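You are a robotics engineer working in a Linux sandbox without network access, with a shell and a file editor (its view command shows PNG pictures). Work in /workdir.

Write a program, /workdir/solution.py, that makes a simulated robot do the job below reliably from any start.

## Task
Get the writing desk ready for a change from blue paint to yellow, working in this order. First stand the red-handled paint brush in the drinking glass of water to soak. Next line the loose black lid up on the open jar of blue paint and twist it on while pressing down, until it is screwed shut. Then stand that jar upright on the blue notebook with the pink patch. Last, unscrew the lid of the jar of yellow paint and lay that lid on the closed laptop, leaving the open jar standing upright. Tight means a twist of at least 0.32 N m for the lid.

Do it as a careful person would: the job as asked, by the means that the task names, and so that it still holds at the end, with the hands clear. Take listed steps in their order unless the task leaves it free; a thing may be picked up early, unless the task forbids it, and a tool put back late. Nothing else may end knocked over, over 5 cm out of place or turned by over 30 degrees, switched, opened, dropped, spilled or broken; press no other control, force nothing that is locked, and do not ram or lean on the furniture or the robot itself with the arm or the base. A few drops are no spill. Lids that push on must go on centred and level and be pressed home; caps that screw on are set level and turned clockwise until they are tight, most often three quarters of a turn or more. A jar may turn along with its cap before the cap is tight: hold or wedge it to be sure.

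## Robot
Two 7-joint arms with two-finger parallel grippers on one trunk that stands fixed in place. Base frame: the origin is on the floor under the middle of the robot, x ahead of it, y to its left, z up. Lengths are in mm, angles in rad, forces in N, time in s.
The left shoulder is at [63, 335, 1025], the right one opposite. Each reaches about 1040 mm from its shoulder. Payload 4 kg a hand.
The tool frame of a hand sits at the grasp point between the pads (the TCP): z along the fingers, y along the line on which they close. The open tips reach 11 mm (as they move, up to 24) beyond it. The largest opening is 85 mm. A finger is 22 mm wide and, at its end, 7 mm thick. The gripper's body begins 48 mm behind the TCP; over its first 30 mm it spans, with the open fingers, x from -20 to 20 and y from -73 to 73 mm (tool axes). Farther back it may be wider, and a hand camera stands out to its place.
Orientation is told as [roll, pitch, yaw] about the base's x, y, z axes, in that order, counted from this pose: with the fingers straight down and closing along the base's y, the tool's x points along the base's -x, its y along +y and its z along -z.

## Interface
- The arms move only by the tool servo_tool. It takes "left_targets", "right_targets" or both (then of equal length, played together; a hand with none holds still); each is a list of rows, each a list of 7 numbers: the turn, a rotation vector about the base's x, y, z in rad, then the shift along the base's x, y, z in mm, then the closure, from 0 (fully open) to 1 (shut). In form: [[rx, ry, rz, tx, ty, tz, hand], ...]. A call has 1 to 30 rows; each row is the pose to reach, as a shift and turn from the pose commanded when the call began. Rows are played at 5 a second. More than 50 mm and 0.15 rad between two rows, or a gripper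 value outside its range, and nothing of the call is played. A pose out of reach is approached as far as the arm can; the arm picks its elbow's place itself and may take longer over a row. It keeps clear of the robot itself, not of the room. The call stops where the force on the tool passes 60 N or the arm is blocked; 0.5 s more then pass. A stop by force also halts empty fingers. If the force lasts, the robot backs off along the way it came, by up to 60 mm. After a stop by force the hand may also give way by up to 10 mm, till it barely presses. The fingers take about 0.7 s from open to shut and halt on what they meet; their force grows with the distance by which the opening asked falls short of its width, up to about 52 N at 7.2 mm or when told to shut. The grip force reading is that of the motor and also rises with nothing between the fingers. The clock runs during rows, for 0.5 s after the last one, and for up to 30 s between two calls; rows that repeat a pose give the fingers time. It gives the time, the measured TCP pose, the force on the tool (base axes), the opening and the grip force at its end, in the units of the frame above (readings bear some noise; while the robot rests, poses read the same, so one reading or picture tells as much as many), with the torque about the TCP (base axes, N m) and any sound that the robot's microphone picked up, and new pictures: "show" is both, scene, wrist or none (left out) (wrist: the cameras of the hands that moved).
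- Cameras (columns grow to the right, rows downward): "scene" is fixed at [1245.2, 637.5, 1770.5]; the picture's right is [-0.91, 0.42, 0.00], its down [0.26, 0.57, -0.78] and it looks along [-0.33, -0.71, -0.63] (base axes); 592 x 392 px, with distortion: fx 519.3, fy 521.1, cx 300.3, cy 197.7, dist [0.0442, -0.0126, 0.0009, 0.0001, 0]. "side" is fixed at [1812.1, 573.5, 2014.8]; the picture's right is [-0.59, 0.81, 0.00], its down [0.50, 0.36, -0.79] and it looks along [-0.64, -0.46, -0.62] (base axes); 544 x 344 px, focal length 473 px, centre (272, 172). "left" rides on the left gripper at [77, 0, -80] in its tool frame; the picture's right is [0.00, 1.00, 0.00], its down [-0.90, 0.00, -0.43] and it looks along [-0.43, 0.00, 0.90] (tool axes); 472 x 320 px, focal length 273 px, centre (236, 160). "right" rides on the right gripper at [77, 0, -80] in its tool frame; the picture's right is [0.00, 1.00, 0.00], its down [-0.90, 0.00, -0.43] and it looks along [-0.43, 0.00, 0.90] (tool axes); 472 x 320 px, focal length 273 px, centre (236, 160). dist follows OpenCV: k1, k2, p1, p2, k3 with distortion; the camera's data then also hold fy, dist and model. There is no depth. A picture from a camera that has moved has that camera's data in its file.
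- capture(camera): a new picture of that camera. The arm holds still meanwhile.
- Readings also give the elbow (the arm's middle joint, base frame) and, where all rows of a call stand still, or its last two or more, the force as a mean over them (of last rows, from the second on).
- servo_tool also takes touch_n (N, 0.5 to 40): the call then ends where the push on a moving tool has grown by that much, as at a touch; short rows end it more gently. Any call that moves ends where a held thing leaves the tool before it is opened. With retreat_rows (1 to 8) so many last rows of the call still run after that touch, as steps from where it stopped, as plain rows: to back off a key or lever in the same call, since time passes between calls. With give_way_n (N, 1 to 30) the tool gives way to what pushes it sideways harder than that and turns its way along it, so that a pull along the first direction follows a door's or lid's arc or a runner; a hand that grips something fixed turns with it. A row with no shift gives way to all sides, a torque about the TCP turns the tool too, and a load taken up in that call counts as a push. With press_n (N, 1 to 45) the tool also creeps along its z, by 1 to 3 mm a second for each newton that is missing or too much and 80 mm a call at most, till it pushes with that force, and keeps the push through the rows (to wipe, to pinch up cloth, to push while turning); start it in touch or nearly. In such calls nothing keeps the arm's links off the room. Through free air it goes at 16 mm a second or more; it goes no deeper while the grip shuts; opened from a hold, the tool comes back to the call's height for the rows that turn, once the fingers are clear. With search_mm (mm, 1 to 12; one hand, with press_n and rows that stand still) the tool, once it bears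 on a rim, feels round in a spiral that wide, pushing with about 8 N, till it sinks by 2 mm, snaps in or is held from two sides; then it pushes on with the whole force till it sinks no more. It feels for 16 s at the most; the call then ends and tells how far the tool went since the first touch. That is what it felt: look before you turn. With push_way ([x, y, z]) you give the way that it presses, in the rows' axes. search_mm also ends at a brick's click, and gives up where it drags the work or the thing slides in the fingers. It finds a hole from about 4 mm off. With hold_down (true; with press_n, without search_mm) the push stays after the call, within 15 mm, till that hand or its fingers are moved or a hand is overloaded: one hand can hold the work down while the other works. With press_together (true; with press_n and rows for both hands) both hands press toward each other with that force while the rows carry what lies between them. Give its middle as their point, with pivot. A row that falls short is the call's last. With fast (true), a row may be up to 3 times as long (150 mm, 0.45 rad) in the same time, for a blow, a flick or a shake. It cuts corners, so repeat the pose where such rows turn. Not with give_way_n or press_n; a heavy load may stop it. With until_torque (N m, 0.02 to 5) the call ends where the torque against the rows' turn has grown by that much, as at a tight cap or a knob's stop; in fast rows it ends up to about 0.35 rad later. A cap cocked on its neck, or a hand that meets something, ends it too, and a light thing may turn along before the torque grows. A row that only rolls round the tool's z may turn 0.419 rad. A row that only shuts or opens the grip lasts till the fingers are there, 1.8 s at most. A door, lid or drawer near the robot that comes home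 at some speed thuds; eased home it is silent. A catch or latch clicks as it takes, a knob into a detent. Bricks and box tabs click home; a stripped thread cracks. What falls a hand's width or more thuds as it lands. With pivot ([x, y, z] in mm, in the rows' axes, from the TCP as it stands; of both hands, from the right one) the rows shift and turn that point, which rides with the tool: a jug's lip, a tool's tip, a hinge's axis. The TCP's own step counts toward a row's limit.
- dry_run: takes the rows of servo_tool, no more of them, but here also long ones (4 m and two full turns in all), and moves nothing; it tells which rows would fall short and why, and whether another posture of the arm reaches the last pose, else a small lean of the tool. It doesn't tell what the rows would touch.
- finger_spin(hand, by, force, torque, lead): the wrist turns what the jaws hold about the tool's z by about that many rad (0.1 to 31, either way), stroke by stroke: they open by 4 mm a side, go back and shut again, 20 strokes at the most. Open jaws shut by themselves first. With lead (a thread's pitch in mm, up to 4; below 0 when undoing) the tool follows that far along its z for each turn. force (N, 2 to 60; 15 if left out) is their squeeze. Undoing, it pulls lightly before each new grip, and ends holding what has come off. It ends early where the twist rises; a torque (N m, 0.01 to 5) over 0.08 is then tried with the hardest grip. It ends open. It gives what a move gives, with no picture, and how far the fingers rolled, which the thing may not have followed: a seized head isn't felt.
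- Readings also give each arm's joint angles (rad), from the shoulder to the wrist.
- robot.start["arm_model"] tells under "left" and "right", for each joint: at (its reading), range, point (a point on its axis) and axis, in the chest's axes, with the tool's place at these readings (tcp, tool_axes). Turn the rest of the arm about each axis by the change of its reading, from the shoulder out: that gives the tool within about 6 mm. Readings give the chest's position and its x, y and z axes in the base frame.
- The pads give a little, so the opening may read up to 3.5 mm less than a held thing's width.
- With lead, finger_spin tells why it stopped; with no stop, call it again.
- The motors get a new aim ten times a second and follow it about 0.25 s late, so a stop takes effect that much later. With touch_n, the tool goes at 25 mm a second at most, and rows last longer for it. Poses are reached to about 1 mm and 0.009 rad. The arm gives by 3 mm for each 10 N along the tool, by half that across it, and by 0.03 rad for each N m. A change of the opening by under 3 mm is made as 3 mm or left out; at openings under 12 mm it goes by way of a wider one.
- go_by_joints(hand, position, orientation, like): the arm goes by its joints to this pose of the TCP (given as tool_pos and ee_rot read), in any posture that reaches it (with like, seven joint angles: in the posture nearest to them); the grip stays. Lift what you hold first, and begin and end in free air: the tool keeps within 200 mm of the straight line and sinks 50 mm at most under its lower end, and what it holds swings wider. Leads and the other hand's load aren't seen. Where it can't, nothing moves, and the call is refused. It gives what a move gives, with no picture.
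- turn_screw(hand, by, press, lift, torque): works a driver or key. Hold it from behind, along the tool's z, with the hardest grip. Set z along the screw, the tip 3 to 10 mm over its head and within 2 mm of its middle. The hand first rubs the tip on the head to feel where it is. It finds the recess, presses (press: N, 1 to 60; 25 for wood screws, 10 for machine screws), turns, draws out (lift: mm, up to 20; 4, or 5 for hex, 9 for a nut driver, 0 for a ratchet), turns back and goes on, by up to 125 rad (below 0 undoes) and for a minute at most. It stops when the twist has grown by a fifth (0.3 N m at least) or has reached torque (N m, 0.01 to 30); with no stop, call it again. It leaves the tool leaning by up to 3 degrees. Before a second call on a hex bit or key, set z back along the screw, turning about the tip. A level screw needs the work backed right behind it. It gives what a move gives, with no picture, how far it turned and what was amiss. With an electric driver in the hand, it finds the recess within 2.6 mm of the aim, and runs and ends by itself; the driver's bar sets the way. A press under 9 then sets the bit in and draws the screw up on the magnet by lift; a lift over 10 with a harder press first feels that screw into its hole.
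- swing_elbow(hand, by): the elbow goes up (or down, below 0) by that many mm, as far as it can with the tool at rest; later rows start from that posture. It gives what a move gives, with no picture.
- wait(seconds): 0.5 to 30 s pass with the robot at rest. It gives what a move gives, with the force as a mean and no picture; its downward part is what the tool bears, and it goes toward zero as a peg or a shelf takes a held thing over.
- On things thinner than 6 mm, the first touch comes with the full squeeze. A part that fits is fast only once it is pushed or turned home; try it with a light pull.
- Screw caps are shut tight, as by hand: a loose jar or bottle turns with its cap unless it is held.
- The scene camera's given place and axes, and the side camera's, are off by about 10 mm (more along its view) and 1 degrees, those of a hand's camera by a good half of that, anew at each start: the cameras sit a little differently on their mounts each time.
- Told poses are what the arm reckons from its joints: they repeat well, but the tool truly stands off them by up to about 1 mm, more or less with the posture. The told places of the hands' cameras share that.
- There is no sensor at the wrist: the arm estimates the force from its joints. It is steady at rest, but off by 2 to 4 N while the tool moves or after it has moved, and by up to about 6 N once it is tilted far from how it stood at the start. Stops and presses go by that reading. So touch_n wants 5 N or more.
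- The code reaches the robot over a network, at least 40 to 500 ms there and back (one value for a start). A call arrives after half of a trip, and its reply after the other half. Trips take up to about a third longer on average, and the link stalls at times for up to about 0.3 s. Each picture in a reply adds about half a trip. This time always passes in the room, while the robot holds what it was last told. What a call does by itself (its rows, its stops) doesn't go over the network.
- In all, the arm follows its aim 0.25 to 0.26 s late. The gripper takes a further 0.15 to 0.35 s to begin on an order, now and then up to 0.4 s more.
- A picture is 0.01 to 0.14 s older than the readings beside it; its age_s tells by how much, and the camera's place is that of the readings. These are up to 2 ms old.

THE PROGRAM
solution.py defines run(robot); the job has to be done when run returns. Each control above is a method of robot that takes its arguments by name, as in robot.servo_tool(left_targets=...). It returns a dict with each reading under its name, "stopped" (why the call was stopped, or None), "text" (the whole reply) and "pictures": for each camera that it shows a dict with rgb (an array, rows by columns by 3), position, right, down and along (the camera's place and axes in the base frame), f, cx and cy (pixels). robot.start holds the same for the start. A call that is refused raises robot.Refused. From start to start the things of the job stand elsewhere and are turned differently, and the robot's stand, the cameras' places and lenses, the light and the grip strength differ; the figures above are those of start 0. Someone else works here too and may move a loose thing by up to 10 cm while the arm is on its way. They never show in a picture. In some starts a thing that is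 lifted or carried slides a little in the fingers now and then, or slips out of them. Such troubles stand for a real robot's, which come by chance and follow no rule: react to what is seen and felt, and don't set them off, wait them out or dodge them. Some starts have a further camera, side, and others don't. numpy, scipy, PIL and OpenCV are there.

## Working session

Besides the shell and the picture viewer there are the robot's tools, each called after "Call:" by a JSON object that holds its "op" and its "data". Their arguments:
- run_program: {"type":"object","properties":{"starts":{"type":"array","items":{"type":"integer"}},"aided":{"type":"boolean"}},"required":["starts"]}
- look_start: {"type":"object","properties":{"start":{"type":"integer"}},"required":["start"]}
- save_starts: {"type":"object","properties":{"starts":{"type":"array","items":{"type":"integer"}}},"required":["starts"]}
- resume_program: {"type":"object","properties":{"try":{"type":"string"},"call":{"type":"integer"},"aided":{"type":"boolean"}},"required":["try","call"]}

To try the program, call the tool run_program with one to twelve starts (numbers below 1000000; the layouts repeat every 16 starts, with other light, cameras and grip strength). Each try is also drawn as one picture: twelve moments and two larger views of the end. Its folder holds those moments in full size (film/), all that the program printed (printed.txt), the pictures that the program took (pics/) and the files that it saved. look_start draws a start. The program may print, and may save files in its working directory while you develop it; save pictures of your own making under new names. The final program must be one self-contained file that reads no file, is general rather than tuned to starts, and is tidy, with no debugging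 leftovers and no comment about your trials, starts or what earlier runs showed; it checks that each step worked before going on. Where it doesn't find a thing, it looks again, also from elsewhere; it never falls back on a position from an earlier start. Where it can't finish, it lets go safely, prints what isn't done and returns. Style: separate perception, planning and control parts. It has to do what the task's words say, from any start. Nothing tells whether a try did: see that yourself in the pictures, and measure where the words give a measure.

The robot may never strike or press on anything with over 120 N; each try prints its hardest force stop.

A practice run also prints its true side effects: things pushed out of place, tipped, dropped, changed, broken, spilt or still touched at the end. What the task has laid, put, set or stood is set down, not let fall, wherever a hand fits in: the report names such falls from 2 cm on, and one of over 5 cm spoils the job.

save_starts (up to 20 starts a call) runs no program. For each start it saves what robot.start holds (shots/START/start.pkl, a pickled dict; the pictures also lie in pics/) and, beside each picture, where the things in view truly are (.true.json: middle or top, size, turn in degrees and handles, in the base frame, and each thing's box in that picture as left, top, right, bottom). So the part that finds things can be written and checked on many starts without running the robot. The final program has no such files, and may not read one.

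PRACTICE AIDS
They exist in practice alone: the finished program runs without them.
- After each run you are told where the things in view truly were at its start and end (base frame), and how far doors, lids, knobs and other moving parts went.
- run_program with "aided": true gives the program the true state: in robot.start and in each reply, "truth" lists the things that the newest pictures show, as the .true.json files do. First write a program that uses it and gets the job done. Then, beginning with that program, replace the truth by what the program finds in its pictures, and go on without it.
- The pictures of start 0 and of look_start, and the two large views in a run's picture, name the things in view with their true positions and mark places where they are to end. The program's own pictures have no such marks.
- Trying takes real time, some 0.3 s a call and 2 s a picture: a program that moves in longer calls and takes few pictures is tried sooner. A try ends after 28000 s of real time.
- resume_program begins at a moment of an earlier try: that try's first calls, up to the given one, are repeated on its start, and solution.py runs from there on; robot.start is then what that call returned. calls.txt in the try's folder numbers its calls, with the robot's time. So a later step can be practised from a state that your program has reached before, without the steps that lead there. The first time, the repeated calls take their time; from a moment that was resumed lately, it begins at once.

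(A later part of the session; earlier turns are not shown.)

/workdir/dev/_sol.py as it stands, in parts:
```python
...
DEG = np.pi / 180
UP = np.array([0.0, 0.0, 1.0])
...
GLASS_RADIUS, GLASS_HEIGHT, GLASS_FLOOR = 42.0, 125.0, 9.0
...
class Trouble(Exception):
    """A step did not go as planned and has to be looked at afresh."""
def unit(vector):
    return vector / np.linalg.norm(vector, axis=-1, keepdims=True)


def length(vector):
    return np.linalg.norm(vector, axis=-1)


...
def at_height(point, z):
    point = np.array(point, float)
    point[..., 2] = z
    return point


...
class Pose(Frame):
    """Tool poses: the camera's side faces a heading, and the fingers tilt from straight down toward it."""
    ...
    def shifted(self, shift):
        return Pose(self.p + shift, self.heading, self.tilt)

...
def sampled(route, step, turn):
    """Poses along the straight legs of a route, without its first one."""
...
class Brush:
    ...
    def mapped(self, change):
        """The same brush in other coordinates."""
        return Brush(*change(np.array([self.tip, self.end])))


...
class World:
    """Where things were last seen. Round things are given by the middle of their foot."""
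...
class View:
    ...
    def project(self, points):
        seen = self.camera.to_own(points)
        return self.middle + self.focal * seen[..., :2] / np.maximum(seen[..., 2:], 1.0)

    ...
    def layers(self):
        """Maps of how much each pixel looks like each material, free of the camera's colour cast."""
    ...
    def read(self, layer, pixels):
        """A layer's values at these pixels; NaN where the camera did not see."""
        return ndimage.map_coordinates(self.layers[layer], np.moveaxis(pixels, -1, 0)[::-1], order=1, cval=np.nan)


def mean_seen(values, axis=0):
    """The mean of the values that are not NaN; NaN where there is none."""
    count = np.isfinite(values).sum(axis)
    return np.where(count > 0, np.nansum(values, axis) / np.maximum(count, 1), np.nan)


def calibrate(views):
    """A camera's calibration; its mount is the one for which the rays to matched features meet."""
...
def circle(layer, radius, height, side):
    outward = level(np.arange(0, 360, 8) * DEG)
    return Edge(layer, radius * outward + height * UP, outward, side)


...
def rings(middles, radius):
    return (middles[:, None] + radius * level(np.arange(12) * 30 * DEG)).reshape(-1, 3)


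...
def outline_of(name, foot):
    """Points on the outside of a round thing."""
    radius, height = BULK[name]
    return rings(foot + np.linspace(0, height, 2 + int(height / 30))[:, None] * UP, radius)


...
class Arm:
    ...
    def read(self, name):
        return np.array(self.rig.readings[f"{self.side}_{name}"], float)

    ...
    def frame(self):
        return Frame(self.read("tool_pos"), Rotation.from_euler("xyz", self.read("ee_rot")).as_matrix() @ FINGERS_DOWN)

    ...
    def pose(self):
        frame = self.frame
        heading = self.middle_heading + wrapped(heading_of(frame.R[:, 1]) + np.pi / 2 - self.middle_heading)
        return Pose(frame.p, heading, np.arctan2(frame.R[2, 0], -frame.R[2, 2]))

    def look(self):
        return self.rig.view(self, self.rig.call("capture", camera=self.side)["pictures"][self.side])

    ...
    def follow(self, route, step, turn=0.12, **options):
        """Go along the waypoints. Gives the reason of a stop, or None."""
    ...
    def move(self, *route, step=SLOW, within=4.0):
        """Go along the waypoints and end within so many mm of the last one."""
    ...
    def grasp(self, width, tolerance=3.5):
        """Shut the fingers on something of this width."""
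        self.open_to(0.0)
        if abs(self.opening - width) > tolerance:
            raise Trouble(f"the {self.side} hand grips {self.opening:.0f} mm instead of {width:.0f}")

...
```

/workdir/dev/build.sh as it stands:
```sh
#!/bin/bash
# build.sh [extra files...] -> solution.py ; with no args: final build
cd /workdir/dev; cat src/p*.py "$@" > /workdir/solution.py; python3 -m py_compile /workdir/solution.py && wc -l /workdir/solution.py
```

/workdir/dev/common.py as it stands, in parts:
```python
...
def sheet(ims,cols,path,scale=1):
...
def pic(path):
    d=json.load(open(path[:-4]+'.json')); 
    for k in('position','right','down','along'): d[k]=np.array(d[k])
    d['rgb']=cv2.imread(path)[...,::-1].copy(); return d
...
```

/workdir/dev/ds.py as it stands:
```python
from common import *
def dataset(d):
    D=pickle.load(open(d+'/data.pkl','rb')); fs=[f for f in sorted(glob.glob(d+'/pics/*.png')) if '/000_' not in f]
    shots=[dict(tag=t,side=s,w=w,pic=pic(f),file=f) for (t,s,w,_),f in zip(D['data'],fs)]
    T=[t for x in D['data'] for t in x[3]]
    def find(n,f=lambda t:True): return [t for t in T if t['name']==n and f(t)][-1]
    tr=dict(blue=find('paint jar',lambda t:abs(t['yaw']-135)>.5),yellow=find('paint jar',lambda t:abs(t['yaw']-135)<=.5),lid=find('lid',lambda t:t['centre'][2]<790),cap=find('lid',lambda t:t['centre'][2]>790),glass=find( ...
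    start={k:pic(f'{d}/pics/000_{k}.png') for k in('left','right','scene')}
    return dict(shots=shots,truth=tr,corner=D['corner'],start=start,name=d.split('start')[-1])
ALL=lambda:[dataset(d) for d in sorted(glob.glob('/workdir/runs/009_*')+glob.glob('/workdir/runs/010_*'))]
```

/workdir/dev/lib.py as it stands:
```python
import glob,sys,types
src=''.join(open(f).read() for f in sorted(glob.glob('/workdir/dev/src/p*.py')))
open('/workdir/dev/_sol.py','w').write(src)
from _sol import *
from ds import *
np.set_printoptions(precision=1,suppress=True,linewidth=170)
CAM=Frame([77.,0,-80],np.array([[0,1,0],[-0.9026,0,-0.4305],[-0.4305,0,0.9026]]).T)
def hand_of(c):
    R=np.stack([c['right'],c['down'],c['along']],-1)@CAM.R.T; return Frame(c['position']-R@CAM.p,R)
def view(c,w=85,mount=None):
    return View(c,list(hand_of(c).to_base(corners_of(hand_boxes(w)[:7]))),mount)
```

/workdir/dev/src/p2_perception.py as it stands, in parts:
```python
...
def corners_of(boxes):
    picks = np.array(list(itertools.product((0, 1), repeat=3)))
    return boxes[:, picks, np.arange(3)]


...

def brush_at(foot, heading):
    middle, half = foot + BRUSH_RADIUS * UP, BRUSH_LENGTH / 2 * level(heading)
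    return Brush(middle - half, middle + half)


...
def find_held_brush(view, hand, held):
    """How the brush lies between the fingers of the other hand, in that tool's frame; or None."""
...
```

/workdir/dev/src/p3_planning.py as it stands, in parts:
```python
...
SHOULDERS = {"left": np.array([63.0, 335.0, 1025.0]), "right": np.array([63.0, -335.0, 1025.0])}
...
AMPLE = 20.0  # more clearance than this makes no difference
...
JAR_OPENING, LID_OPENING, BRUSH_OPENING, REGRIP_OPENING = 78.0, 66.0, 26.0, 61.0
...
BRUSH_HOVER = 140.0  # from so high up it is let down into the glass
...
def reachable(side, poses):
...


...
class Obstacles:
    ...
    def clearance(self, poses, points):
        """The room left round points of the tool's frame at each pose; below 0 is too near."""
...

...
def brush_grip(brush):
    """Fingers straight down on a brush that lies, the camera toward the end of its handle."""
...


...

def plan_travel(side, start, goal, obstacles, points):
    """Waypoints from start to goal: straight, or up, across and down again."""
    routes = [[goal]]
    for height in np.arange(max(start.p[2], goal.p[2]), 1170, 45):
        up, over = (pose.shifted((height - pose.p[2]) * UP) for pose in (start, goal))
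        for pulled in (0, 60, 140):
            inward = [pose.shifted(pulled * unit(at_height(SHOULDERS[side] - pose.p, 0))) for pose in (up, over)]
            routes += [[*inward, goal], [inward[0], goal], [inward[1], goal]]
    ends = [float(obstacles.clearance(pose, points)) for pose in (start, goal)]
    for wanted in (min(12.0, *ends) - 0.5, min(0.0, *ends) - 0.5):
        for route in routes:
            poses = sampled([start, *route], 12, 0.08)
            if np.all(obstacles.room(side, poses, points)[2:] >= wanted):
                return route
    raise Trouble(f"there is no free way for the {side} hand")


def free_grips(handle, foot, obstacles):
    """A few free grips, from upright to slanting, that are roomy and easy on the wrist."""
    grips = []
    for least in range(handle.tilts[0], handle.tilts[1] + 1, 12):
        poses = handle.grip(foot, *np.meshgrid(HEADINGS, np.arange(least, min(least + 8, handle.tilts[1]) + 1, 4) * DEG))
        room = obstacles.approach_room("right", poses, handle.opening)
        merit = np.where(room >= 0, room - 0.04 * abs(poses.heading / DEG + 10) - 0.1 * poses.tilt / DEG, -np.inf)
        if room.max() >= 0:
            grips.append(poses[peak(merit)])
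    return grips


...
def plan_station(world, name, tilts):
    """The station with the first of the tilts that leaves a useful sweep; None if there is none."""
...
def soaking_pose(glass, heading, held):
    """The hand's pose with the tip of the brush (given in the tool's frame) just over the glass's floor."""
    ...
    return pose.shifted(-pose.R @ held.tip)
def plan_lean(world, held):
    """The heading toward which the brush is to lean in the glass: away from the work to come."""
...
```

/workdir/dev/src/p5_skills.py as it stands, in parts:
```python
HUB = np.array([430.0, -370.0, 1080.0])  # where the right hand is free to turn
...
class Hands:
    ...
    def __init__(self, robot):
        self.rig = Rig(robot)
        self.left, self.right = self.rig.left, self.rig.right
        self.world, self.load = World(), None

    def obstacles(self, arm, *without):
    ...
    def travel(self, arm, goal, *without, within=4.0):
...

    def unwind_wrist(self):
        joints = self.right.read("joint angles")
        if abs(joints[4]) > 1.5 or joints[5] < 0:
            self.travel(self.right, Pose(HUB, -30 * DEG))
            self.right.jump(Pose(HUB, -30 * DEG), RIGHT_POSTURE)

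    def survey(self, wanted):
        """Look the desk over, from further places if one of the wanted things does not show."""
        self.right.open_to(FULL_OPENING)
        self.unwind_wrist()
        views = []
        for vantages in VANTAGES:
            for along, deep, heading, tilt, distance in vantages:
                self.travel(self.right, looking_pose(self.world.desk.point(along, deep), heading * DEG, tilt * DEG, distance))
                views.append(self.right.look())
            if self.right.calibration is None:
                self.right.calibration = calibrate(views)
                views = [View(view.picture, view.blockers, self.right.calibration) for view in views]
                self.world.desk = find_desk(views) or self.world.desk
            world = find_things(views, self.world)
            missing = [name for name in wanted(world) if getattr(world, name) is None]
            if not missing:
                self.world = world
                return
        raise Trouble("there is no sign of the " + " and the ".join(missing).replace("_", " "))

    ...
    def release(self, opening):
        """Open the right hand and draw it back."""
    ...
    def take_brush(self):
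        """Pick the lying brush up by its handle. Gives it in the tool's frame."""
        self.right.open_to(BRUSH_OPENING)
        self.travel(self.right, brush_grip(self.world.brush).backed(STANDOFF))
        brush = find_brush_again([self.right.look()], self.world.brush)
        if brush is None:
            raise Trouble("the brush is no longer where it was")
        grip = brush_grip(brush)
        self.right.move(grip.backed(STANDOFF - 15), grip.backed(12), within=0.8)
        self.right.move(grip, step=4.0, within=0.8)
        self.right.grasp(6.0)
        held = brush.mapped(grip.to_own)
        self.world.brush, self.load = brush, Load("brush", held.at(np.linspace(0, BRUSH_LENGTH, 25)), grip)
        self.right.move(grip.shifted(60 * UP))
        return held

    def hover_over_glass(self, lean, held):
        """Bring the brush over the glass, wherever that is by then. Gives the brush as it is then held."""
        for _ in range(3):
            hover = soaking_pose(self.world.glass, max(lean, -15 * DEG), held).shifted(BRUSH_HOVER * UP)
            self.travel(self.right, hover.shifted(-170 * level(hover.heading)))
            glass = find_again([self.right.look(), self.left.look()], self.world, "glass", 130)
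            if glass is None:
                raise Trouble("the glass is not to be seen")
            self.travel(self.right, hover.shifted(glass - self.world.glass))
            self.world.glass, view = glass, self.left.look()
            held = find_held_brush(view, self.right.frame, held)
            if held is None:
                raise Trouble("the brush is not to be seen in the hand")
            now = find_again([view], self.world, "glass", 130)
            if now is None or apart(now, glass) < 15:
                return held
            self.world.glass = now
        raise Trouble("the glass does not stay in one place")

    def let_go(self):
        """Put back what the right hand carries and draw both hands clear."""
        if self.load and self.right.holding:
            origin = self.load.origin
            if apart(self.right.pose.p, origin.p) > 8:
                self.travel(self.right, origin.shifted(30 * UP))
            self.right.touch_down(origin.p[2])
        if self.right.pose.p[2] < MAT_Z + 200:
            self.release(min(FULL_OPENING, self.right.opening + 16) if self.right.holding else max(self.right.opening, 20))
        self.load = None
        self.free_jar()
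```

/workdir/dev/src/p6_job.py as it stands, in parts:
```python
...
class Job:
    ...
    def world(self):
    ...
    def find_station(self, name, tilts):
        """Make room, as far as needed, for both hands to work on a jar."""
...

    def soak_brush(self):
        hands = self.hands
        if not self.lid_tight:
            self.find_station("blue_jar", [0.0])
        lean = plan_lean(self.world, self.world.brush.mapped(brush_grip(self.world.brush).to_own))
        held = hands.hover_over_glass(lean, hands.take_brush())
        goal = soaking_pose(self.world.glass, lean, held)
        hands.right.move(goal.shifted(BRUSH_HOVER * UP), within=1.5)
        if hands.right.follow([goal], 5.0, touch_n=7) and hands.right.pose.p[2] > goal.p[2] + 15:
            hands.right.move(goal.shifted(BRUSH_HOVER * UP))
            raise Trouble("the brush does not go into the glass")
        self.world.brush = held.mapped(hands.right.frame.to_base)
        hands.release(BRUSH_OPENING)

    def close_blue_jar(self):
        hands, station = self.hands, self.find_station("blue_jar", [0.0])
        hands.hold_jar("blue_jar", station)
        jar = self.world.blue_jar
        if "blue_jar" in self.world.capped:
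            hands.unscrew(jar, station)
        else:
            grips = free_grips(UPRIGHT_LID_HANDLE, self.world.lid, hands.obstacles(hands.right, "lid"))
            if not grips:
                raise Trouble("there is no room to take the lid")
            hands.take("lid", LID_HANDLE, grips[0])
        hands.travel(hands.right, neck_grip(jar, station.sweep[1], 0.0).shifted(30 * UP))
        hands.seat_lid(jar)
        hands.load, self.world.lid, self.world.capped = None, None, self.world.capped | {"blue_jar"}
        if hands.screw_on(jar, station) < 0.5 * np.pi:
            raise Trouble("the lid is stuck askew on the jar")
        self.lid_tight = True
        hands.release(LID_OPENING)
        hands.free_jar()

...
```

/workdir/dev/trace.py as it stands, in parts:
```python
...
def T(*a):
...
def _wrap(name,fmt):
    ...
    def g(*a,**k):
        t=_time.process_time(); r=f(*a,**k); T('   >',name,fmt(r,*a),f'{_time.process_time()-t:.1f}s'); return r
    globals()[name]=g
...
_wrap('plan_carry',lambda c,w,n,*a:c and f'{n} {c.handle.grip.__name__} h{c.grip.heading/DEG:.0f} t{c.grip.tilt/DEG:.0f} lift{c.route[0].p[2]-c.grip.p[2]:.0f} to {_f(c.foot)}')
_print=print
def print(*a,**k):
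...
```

View /workdir/view/a.png

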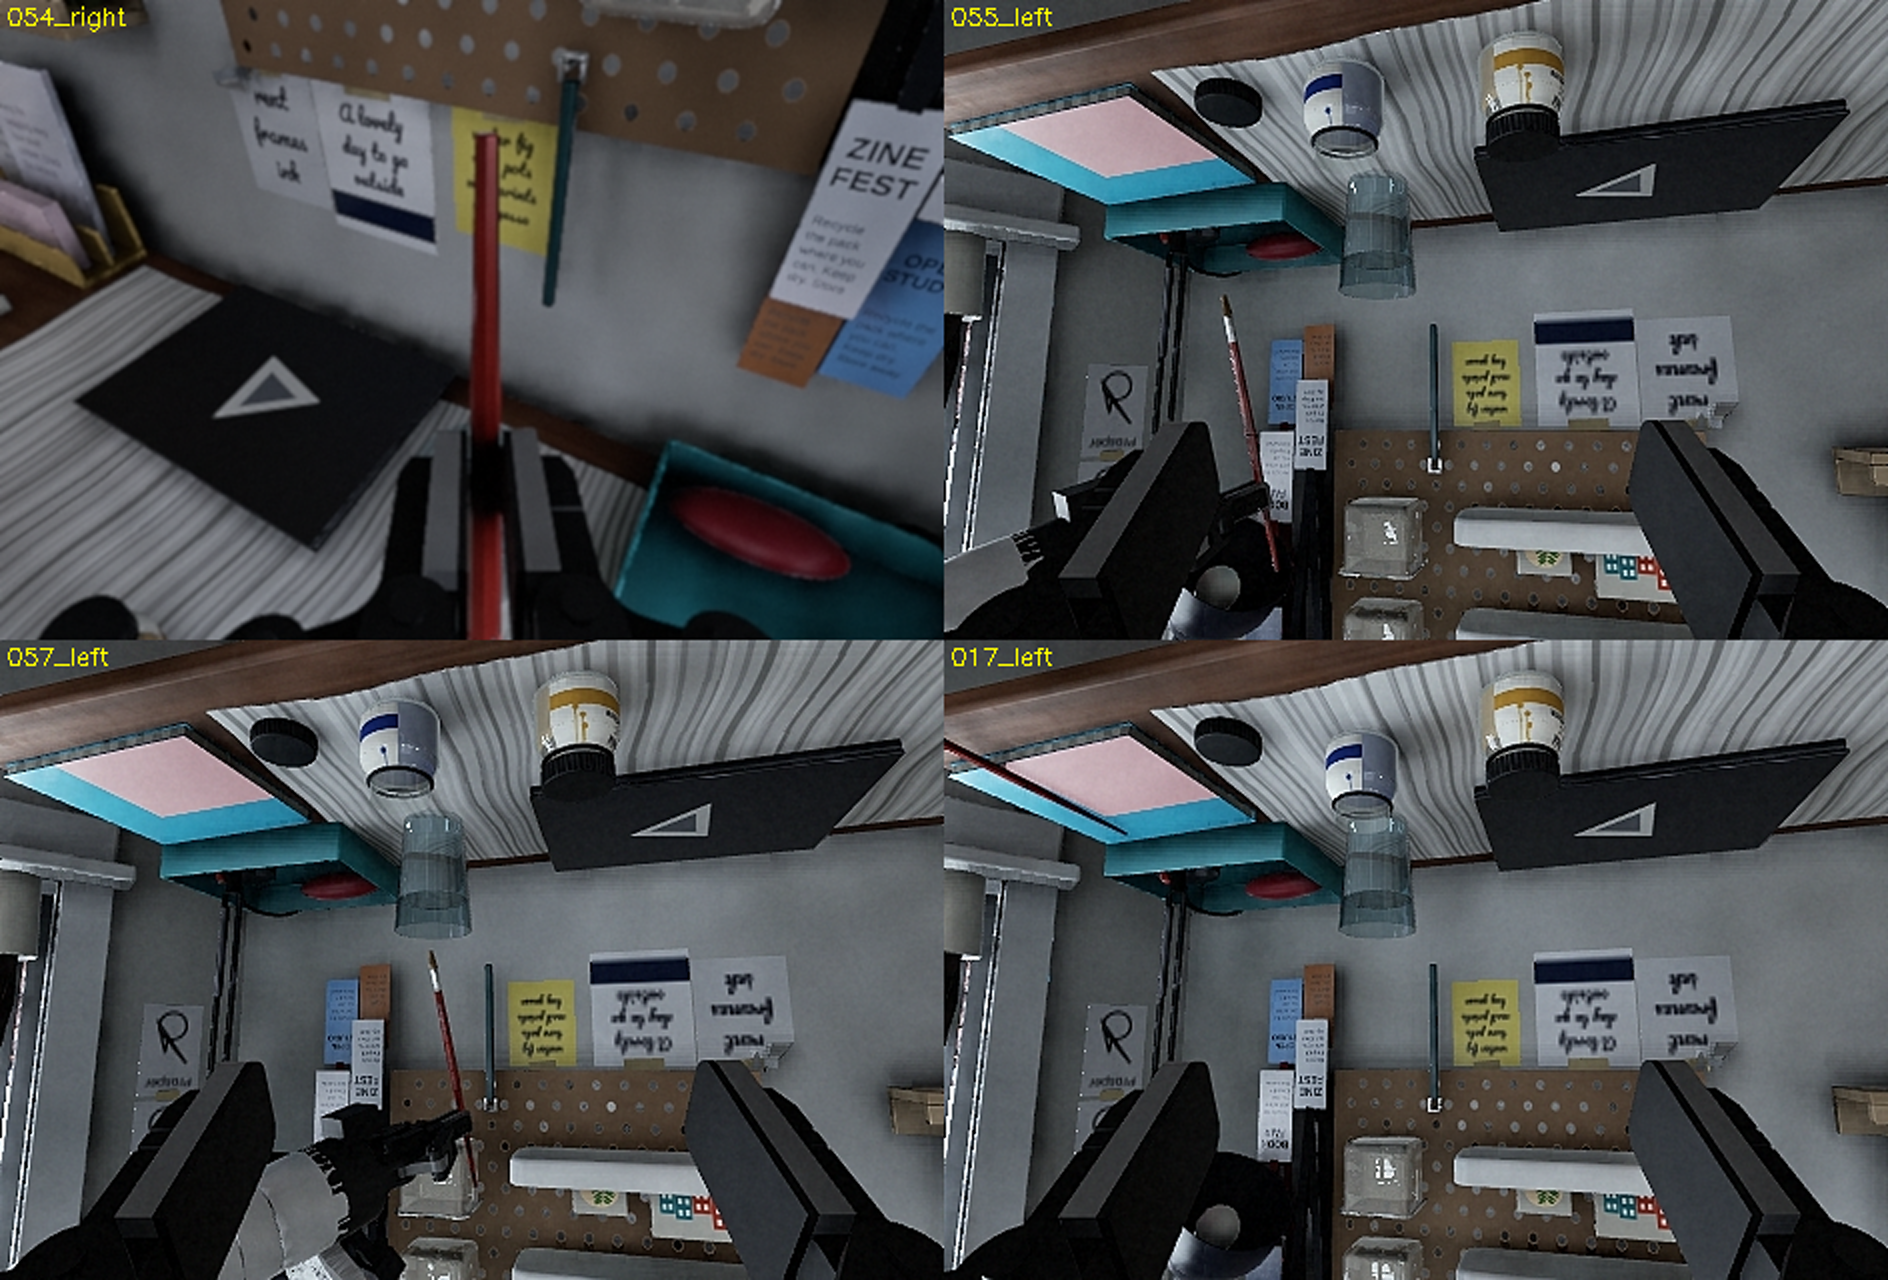

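```bash
cd /workdir/dev; cat > t9.py <<'E'
from lib import *
from common import *
P=lambda n:pic(f'/workdir/runs/014_start15/pics/{n}_left.png')
cal=calibrate([view(P(n)) for n in('010','012','015','017')]); print(cal)
V={n:view(P(n),85,cal) for n in('017','055','057')}
g=np.array([829.8,-444.5,761])
def change(a,b,shift=(0,0)):
    px=a.project(outline_of('glass',g)+0); 
    px=a.project(rings(g+np.arange(20,125,10)[:,None]*UP,30))
    x,y=a.read('tint',px),b.read('tint',px+shift); return mean_seen(x),mean_seen(abs(x-y))
for a,b in(('017','055'),('055','057'),('017','057')):
    print(a,b,[np.round(change(V[a],V[b],s),2).tolist() for s in((0,0),(4,0),(8,0),(0,4),(0,8),(0,-8))])
im=np.uint8(np.nan_to_num(V['057'].layers['tint'])*255); im=np.dstack([im]*3)
for p in V['057'].project(rings(g+np.array([0,125])[:,None]*UP,40)): cv2.circle(im,(int(p[0]),int(p[1])),1,(255,0,0))
sheet([im],1,'/workdir/view/a.png',2)
E
python3 t9.py
```

```text
Calibration(mount=array([-2.8,  3.3,  6.7, -5.3,  6.6, -3.8]), white=array([118.2, 124.3, 128.7], dtype=float32))
017 055 [[0.93, 0.04], [0.93, 0.13], [0.93, 0.29], [0.93, 0.09], [0.93, 0.16], [0.93, 0.14]]
055 057 [[0.94, 0.03], [0.94, 0.13], [0.94, 0.28], [0.94, 0.09], [0.94, 0.16], [0.94, 0.15]]
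017 057 [[0.93, 0.04], [0.93, 0.14], [0.93, 0.29], [0.93, 0.07], [0.93, 0.15], [0.93, 0.13]]
```

View /workdir/view/a.png

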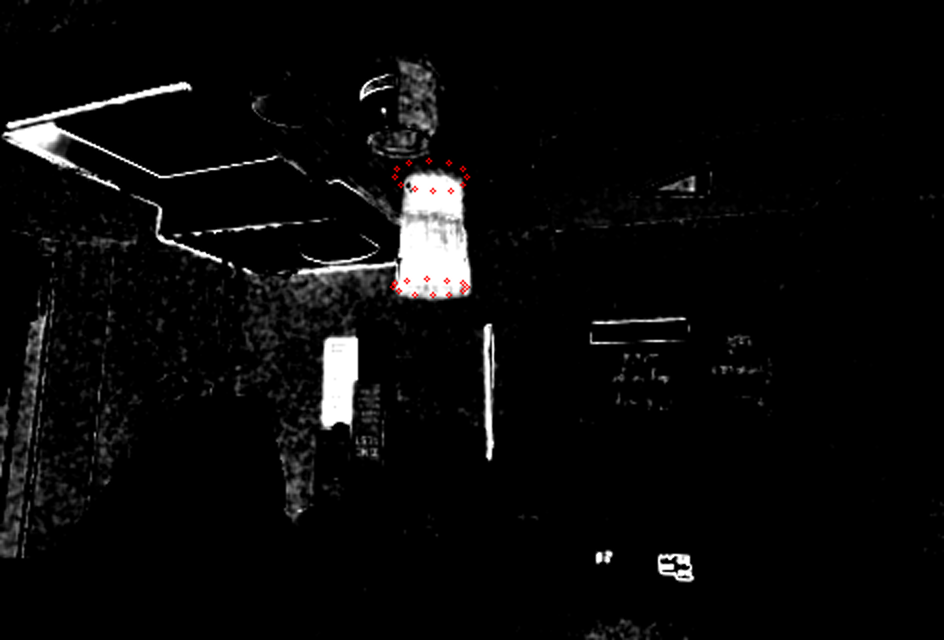

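```bash
cd /workdir/dev/src; python3 - <<'E'
import re
def sub(f,old,new):
    s=open(f).read(); assert s.count(old)==1,(f,old,s.count(old)); open(f,'w').write(s.replace(old,new))
def subdef(f,start,end,new):
    s=open(f).read(); i=s.index(start); j=s.index(end,i+5); open(f,'w').write(s[:i]+new+s[j:])
subdef('p3_planning.py','def plan_travel','def free_grips','''def plan_travel(side, start, goal, obstacles, points):
    """Waypoints of a short way with a stop above or behind each end, roomier away from the ends."""
    ends = [(end.p, float(obstacles.clearance(end, points))) for end in (start, goal)]

    def stops(end):
        back = unit(at_height(SHOULDERS[side] - end.p, 0))
        return [end.shifted(rise * UP + pulled * back) for rise in (0, 50, 110, 180, 260) for pulled in (0, 70, 180)]

    def free(leg, growth, most):
        poses = sampled(leg, 12, 0.08)
        needed = np.min([np.minimum(room + growth * length(poses.p - end), most) for end, room in ends], 0) - 0.5
        within = reachable(side, poses) | (length(poses.p - start.p) < 25)
        return within.all() and np.all(obstacles.clearance(poses, points) >= needed)

    for demands in ((0.1, AMPLE), (0.05, 8.0), (0.0, 0.0)):
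        firsts = [stop for stop in stops(start) if free((start, stop), *demands)]
        lasts = [stop for stop in stops(goal) if free((stop, goal), *demands)]
        for leg in sorted(itertools.product(firsts, lasts),
                          key=lambda leg: length(np.diff([start.p, leg[0].p, leg[1].p, goal.p], axis=0)).sum()):
            if free(leg, *demands):
                return [*leg, goal]
    raise Trouble(f"there is no free way for the {side} hand")


''')
sub('p2_perception.py','def brush_at(','''def glass_change(before, after, glass):
    """The share of the glass's silhouette that differs between two views from one pose."""
    corners = before.project(glass + corners_of(np.array([[(-1, -1, 0), (1, 1, 1)]]))[0] * (50, 50, GLASS_HEIGHT))
    pixels = np.stack(np.meshgrid(*map(np.arange, corners.min(0), corners.max(0))), -1)
    then, now = before.read("tint", pixels), after.read("tint", pixels)
    return np.sum((abs(now - then) > 0.6) & (after.read("red", pixels) < 0.1)) / max(np.sum(then > 0.6), 1)


def brush_at(''')
subdef('p5_skills.py','    def hover_over_glass','    def let_go','''    def watch_glass(self):
        """Make sure with the left camera that the glass has stayed in place since the survey."""
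        view = self.left.look()
        if glass_change(self.overview, view, self.world.glass) > 0.12:
            raise Trouble("the glass is no longer where it was")
        return view

    def stand_brush(self, lean, held):
        """Let the held brush down into the glass, and let go of it there."""
        glass = self.world.glass
        self.travel(self.right, soaking_pose(glass, max(lean, -15 * DEG), held).shifted(BRUSH_HOVER * UP))
        held = find_held_brush(self.watch_glass(), self.right.frame, held)
        if held is None:
            raise Trouble("the brush is not to be seen in the hand")
        goal = soaking_pose(glass, lean, held)
        self.right.move(goal.shifted(BRUSH_HOVER * UP), within=1.5)
        try:
            if self.right.follow([goal], 5.0, touch_n=7) and self.right.pose.p[2] > goal.p[2] + 15:
                raise Trouble("the brush does not go into the glass")
            self.watch_glass()
        except Trouble:
            self.right.move(goal.shifted(BRUSH_HOVER * UP))
            raise
        self.world.brush = held.mapped(self.right.frame.to_base)
        self.release(BRUSH_OPENING)

''')
sub('p5_skills.py','self.world, self.load = World(), None','self.world, self.load = World(), None\n        self.overview = None  # what the parked left hand saw as the last survey began')
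sub('p5_skills.py','''        self.unwind_wrist()
        views = []
''','''        self.unwind_wrist()
        self.travel(self.right, Pose(HUB, -30 * DEG))
        self.overview, views = self.left.look(), []
''')
sub('p5_skills.py','''        joints = self.right.read("joint angles")
        if abs(joints[4]) > 1.5 or joints[5] < 0:
            self.travel(self.right, Pose(HUB, -30 * DEG))
''','''        self.travel(self.right, Pose(HUB, -30 * DEG))
        joints = self.right.read("joint angles")
        if abs(joints[4]) > 1.5 or joints[5] < 0:
''')
sub('p5_skills.py','''        self.unwind_wrist()
        self.travel(self.right, Pose(HUB, -30 * DEG))
''','''        self.go_to_hub()
''')
sub('p5_skills.py','def unwind_wrist(self):','def go_to_hub(self):\n        """Bring the right hand out of the way, and unwind its wrist if need be."""')
sub('p5_skills.py','self.right.grasp(6.0)','self.right.grasp(7.0)')
subdef('p6_job.py','    def soak_brush','    def close_blue_jar','''    def soak_brush(self):
        """The blue jar is made accessible first, since the standing brush may bar the way to it."""
        if not self.lid_tight and not plan_station(self.world, "blue_jar", [0.0]):
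            self.find_station("blue_jar", [0.0])
            self.hands.survey(self.wanted)
        lean = plan_lean(self.world, self.world.brush.mapped(brush_grip(self.world.brush).to_own))
        self.hands.stand_brush(lean, self.hands.take_brush())

''')
E
cd ..; sed -i "s/^_print=print/_wrap('glass_change',lambda r,*a:f'{r:.3f}'); _wrap('plan_travel',lambda r,*a:' '.join(_f(p.p,0) for p in r[:2]))\n_print=print/" trace.py; python3 - <<'E'
s=open('/workdir/dev/trace.py').read()
s=s.replace("r=f(*a,**k); T('   >',name,fmt(r,*a),f'{_time.process_time()-t:.1f}s'); return r","r=f(*a,**k); t=_time.process_time()-t\n        if name!='plan_travel' or t>1: T('   >',name,fmt(r,*a),f'{t:.1f}s')\n        return r")
open('/workdir/dev/trace.py','w').write(s)
E
cat > ed.py <<'E'
import os
os.chdir('/workdir/dev/src')
def _n(f): return [x for x in os.listdir('.') if x.startswith(f)][0]
def sub(f,old,new):
    f=_n(f); s=open(f).read(); assert s.count(old)==1,(f,old,s.count(old)); open(f,'w').write(s.replace(old,new))
def subdef(f,start,end,new):
    f=_n(f); s=open(f).read(); i=s.index(start); j=s.index(end,i+5) if end else len(s); open(f,'w').write(s[:i]+new+s[j:])
E
./build.sh trace.py
```

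```text
1576 /workdir/solution.py
```

Call:
{"op": "run_program", "data": {"starts": [7,15], "aided": true}}

```text
start 7: the program ran to its end; ended at 316 s after 148 calls; force stops 0; side effects: none; picture: runs/015_start7/film.png
truly, at the start (base frame, mm): paint brush middle [469.0, -532.0, 776.0], turned -135.0 degrees; water glass top [717.0, -436.0, 770.0], turned -21.0 degrees; paint jar middle [653.0, -311.0, 795.0], turned -152.0 degrees; notebook middle [541.0, -541.0, 766.0], turned 138.0 degrees; paint jar middle [785.0, -234.0, 795.0], turned 135.0 degrees; laptop middle [996.0, -317.0, 766.0], turned 53.0 degrees; desk lamp arm middle [621.0, -737.0, 1034.0], turned to -0.3 degrees (shut -10.0, open 80.0); desk lamp head middle [683.0, -682.0, 1223.0], turned to 0.0 degrees (shut -50.0, open 10.0); desk lamp switch middle [598.0, -670.0, 795.0], turned to -0.0 degrees (shut 0.0, open 50.0); potted snake plant middle [375.0, -847.0, 895.0], turned 135.0 degrees; charm drawing middle [568.0, -878.0, 1009.0], turned 171.0 degrees; charm drawing middle [567.0, -878.0, 1145.0], turned 171.0 degrees; desk lamp middle [617.0, -695.0, 789.0], turned 135.0 degrees; lid middle [615.0, -389.0, 769.0], turned 135.0 degrees; lid middle [786.0, -234.0, 826.0], turned 135.0 degrees; drinking glass middle [717.0, -435.0, 823.0], turned -21.0 degrees
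truly, at the end (base frame, mm): paint brush middle [739.0, -456.0, 878.0], turned -126.0 degrees; water glass top [717.0, -436.0, 770.0], turned -21.0 degrees; paint jar middle [557.0, -527.0, 806.0], turned -107.0 degrees; notebook middle [541.0, -541.0, 766.0], turned 138.0 degrees; paint jar middle [785.0, -234.0, 795.0], turned 135.0 degrees; laptop middle [996.0, -317.0, 766.0], turned 53.0 degrees; lid middle [786.0, -234.0, 826.0], turned 135.0 degrees; pin box middle [1004.0, -467.0, 1168.0], turned -135.0 degrees; sticker pack middle [1082.0, -389.0, 1178.0], turned -135.0 degrees; woven desk mat middle [934.0, -276.0, 761.0], its own corners [[1313.0, -157.0, 761.0], [1058.0, 103.0, 761.0], [562.0, -385.0, 761.0], [812.0, -645.0, 761.0]], 100% lying open; drinking glass middle [717.0, -435.0, 823.0], turned -21.0 degrees; laptop lid middle [998.0, -319.0, 775.0], turned to -0.0 degrees (shut 0.0, open 105.0); binder clip jaw middle [875.0, -590.0, 1139.0], turned to -0.0 degrees (shut 0.0, open 30.0); binder clip middle [878.0, -593.0, 1135.0], turned 135.0 degrees; brush pen middle [926.0, -578.0, 995.0], turned -135.0 degrees; greeting note middle [1089.0, -466.0, 960.0], turned -135.0 degrees
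truly, parts that move: desk lamp arm turns from -10 (shut) to 80 (open) degrees: -0.3 at the start, -0.3 to -0.3 on the way, -0.3 at the end; desk lamp head turns from -50 (shut) to 10 (open) degrees: 0 at the start, 0 to 0.2 on the way, 0.2 at the end; desk lamp switch turns from 0 (shut) to 50 (open) degrees: -0 at the start, -0 to -0 on the way, -0 at the end; binder clip jaw turns from 0 (shut) to 30 (open) degrees: -0 at the start, -0 to -0 on the way, -0 at the end; binder clip jaw turns from 0 (shut) to 30 (open) degrees: -0 at the start, -0 to -0 on the way, -0 at the end; binder clip jaw turns from 0 (shut) to 30 (open) degrees: -0 at the start, -0 to -0 on the way, -0 at the end; laptop lid turns from 0 (shut) to 105 (open) degrees: -0 at the start, -0 to -0 on the way, -0 at the end; writing desk drawer slides from 0 (shut) to 270 (open) mm: 0 at the start, 0 to 0 on the way, 0 at the end
Stopping: there is no sign of the blue jar and the yellow jar and the lid.
Not done: lay the yellow jar's lid on the laptop.

start 15: the program ran to its end; ended at 375 s after 172 calls; force stops 0; side effects: none; picture: runs/015_start15/film.png
truly, at the start (base frame, mm): paint brush middle [504.0, -497.0, 776.0], turned -135.0 degrees; water glass top [830.0, -445.0, 770.0], turned -127.0 degrees; paint jar middle [752.0, -317.0, 795.0], turned -34.0 degrees; notebook middle [576.0, -506.0, 766.0], turned 138.0 degrees; paint jar middle [821.0, -198.0, 795.0], turned 135.0 degrees; laptop middle [1061.0, -293.0, 766.0], turned -135.0 degrees; desk lamp arm middle [657.0, -702.0, 1034.0], turned to -0.3 degrees (shut -10.0, open 80.0); desk lamp switch middle [633.0, -634.0, 795.0], turned to -0.0 degrees (shut 0.0, open 50.0); potted snake plant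 middle [410.0, -812.0, 895.0], turned 135.0 degrees; desk lamp middle [653.0, -660.0, 789.0], turned 135.0 degrees; charm drawing middle [603.0, -843.0, 1009.0], turned 171.0 degrees; stone middle [340.0, -778.0, 807.0], turned 171.0 degrees; desk lamp head middle [719.0, -646.0, 1223.0], turned to 0.0 degrees (shut -50.0, open 10.0); charm drawing middle [602.0, -843.0, 1145.0], turned 171.0 degrees; lid middle [651.0, -353.0, 769.0], turned 135.0 degrees; desk tray middle [721.0, -644.0, 783.0], turned 135.0 degrees
truly, at the end (base frame, mm): paint brush middle [509.0, -491.0, 776.0], turned -136.0 degrees; water glass top [830.0, -445.0, 770.0], turned -127.0 degrees; paint jar middle [723.0, -285.0, 795.0], turned -33.0 degrees; notebook middle [576.0, -506.0, 766.0], turned 138.0 degrees; paint jar middle [821.0, -198.0, 795.0], turned 135.0 degrees; laptop middle [1061.0, -293.0, 766.0], turned -135.0 degrees; lid middle [821.0, -199.0, 826.0], turned 135.0 degrees; pin box middle [1039.0, -431.0, 1168.0], turned -135.0 degrees; sticker pack middle [1117.0, -354.0, 1178.0], turned -135.0 degrees; woven desk mat middle [969.0, -241.0, 761.0], its own corners [[1349.0, -122.0, 761.0], [1094.0, 138.0, 761.0], [593.0, -350.0, 761.0], [848.0, -610.0, 761.0]], 100% lying open; bead box middle [1110.0, -361.0, 1294.0], turned -135.0 degrees; postcard pack middle [1029.0, -442.0, 1297.0], turned -135.0 degrees; greeting note middle [1124.0, -431.0, 960.0], turned -135.0 degrees; binder clip jaw middle [910.0, -555.0, 1139.0], turned to -0.0 degrees (shut 0.0, open 30.0); binder clip middle [913.0, -558.0, 1135.0], turned 135.0 degrees; drinking glass middle [830.0, -445.0, 823.0], turned -127.0 degrees
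truly, parts that move: desk lamp arm turns from -10 (shut) to 80 (open) degrees: -0.3 at the start, -0.3 to -0.3 on the way, -0.3 at the end; desk lamp switch turns from 0 (shut) to 50 (open) degrees: -0 at the start, -0 to -0 on the way, -0 at the end; desk lamp head turns from -50 (shut) to 10 (open) degrees: 0 at the start, 0 to 0.1 on the way, 0.1 at the end; binder clip jaw turns from 0 (shut) to 30 (open) degrees: -0 at the start, -0 to -0 on the way, -0 at the end; binder clip jaw turns from 0 (shut) to 30 (open) degrees: -0 at the start, -0 to -0 on the way, -0 at the end; binder clip jaw turns from 0 (shut) to 30 (open) degrees: -0 at the start, -0 to -0 on the way, -0 at the end; binder clip jaw turns from 0 (shut) to 30 (open) degrees: -0 at the start, -0 to -0 on the way, -0 at the end; binder clip jaw turns from 0 (shut) to 30 (open) degrees: -0 at the start, -0 to -0 on the way, -0 at the end
While trying to stand the brush in the glass: there is no free way for the right hand.
While trying to stand the brush in the glass: there is no free way for the right hand.
While trying to stand the brush in the glass: there is no free way for the right hand.
While trying to stand the brush in the glass: there is no free way for the right hand.
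While trying to stand the brush in the glass: there is no free way for the right hand.
Stopping: 5 attempts to stand the brush in the glass have failed.
Not done: stand the brush in the glass; screw the lid onto the blue jar; stand the blue jar on the notebook; lay the yellow jar's lid on the laptop.
```

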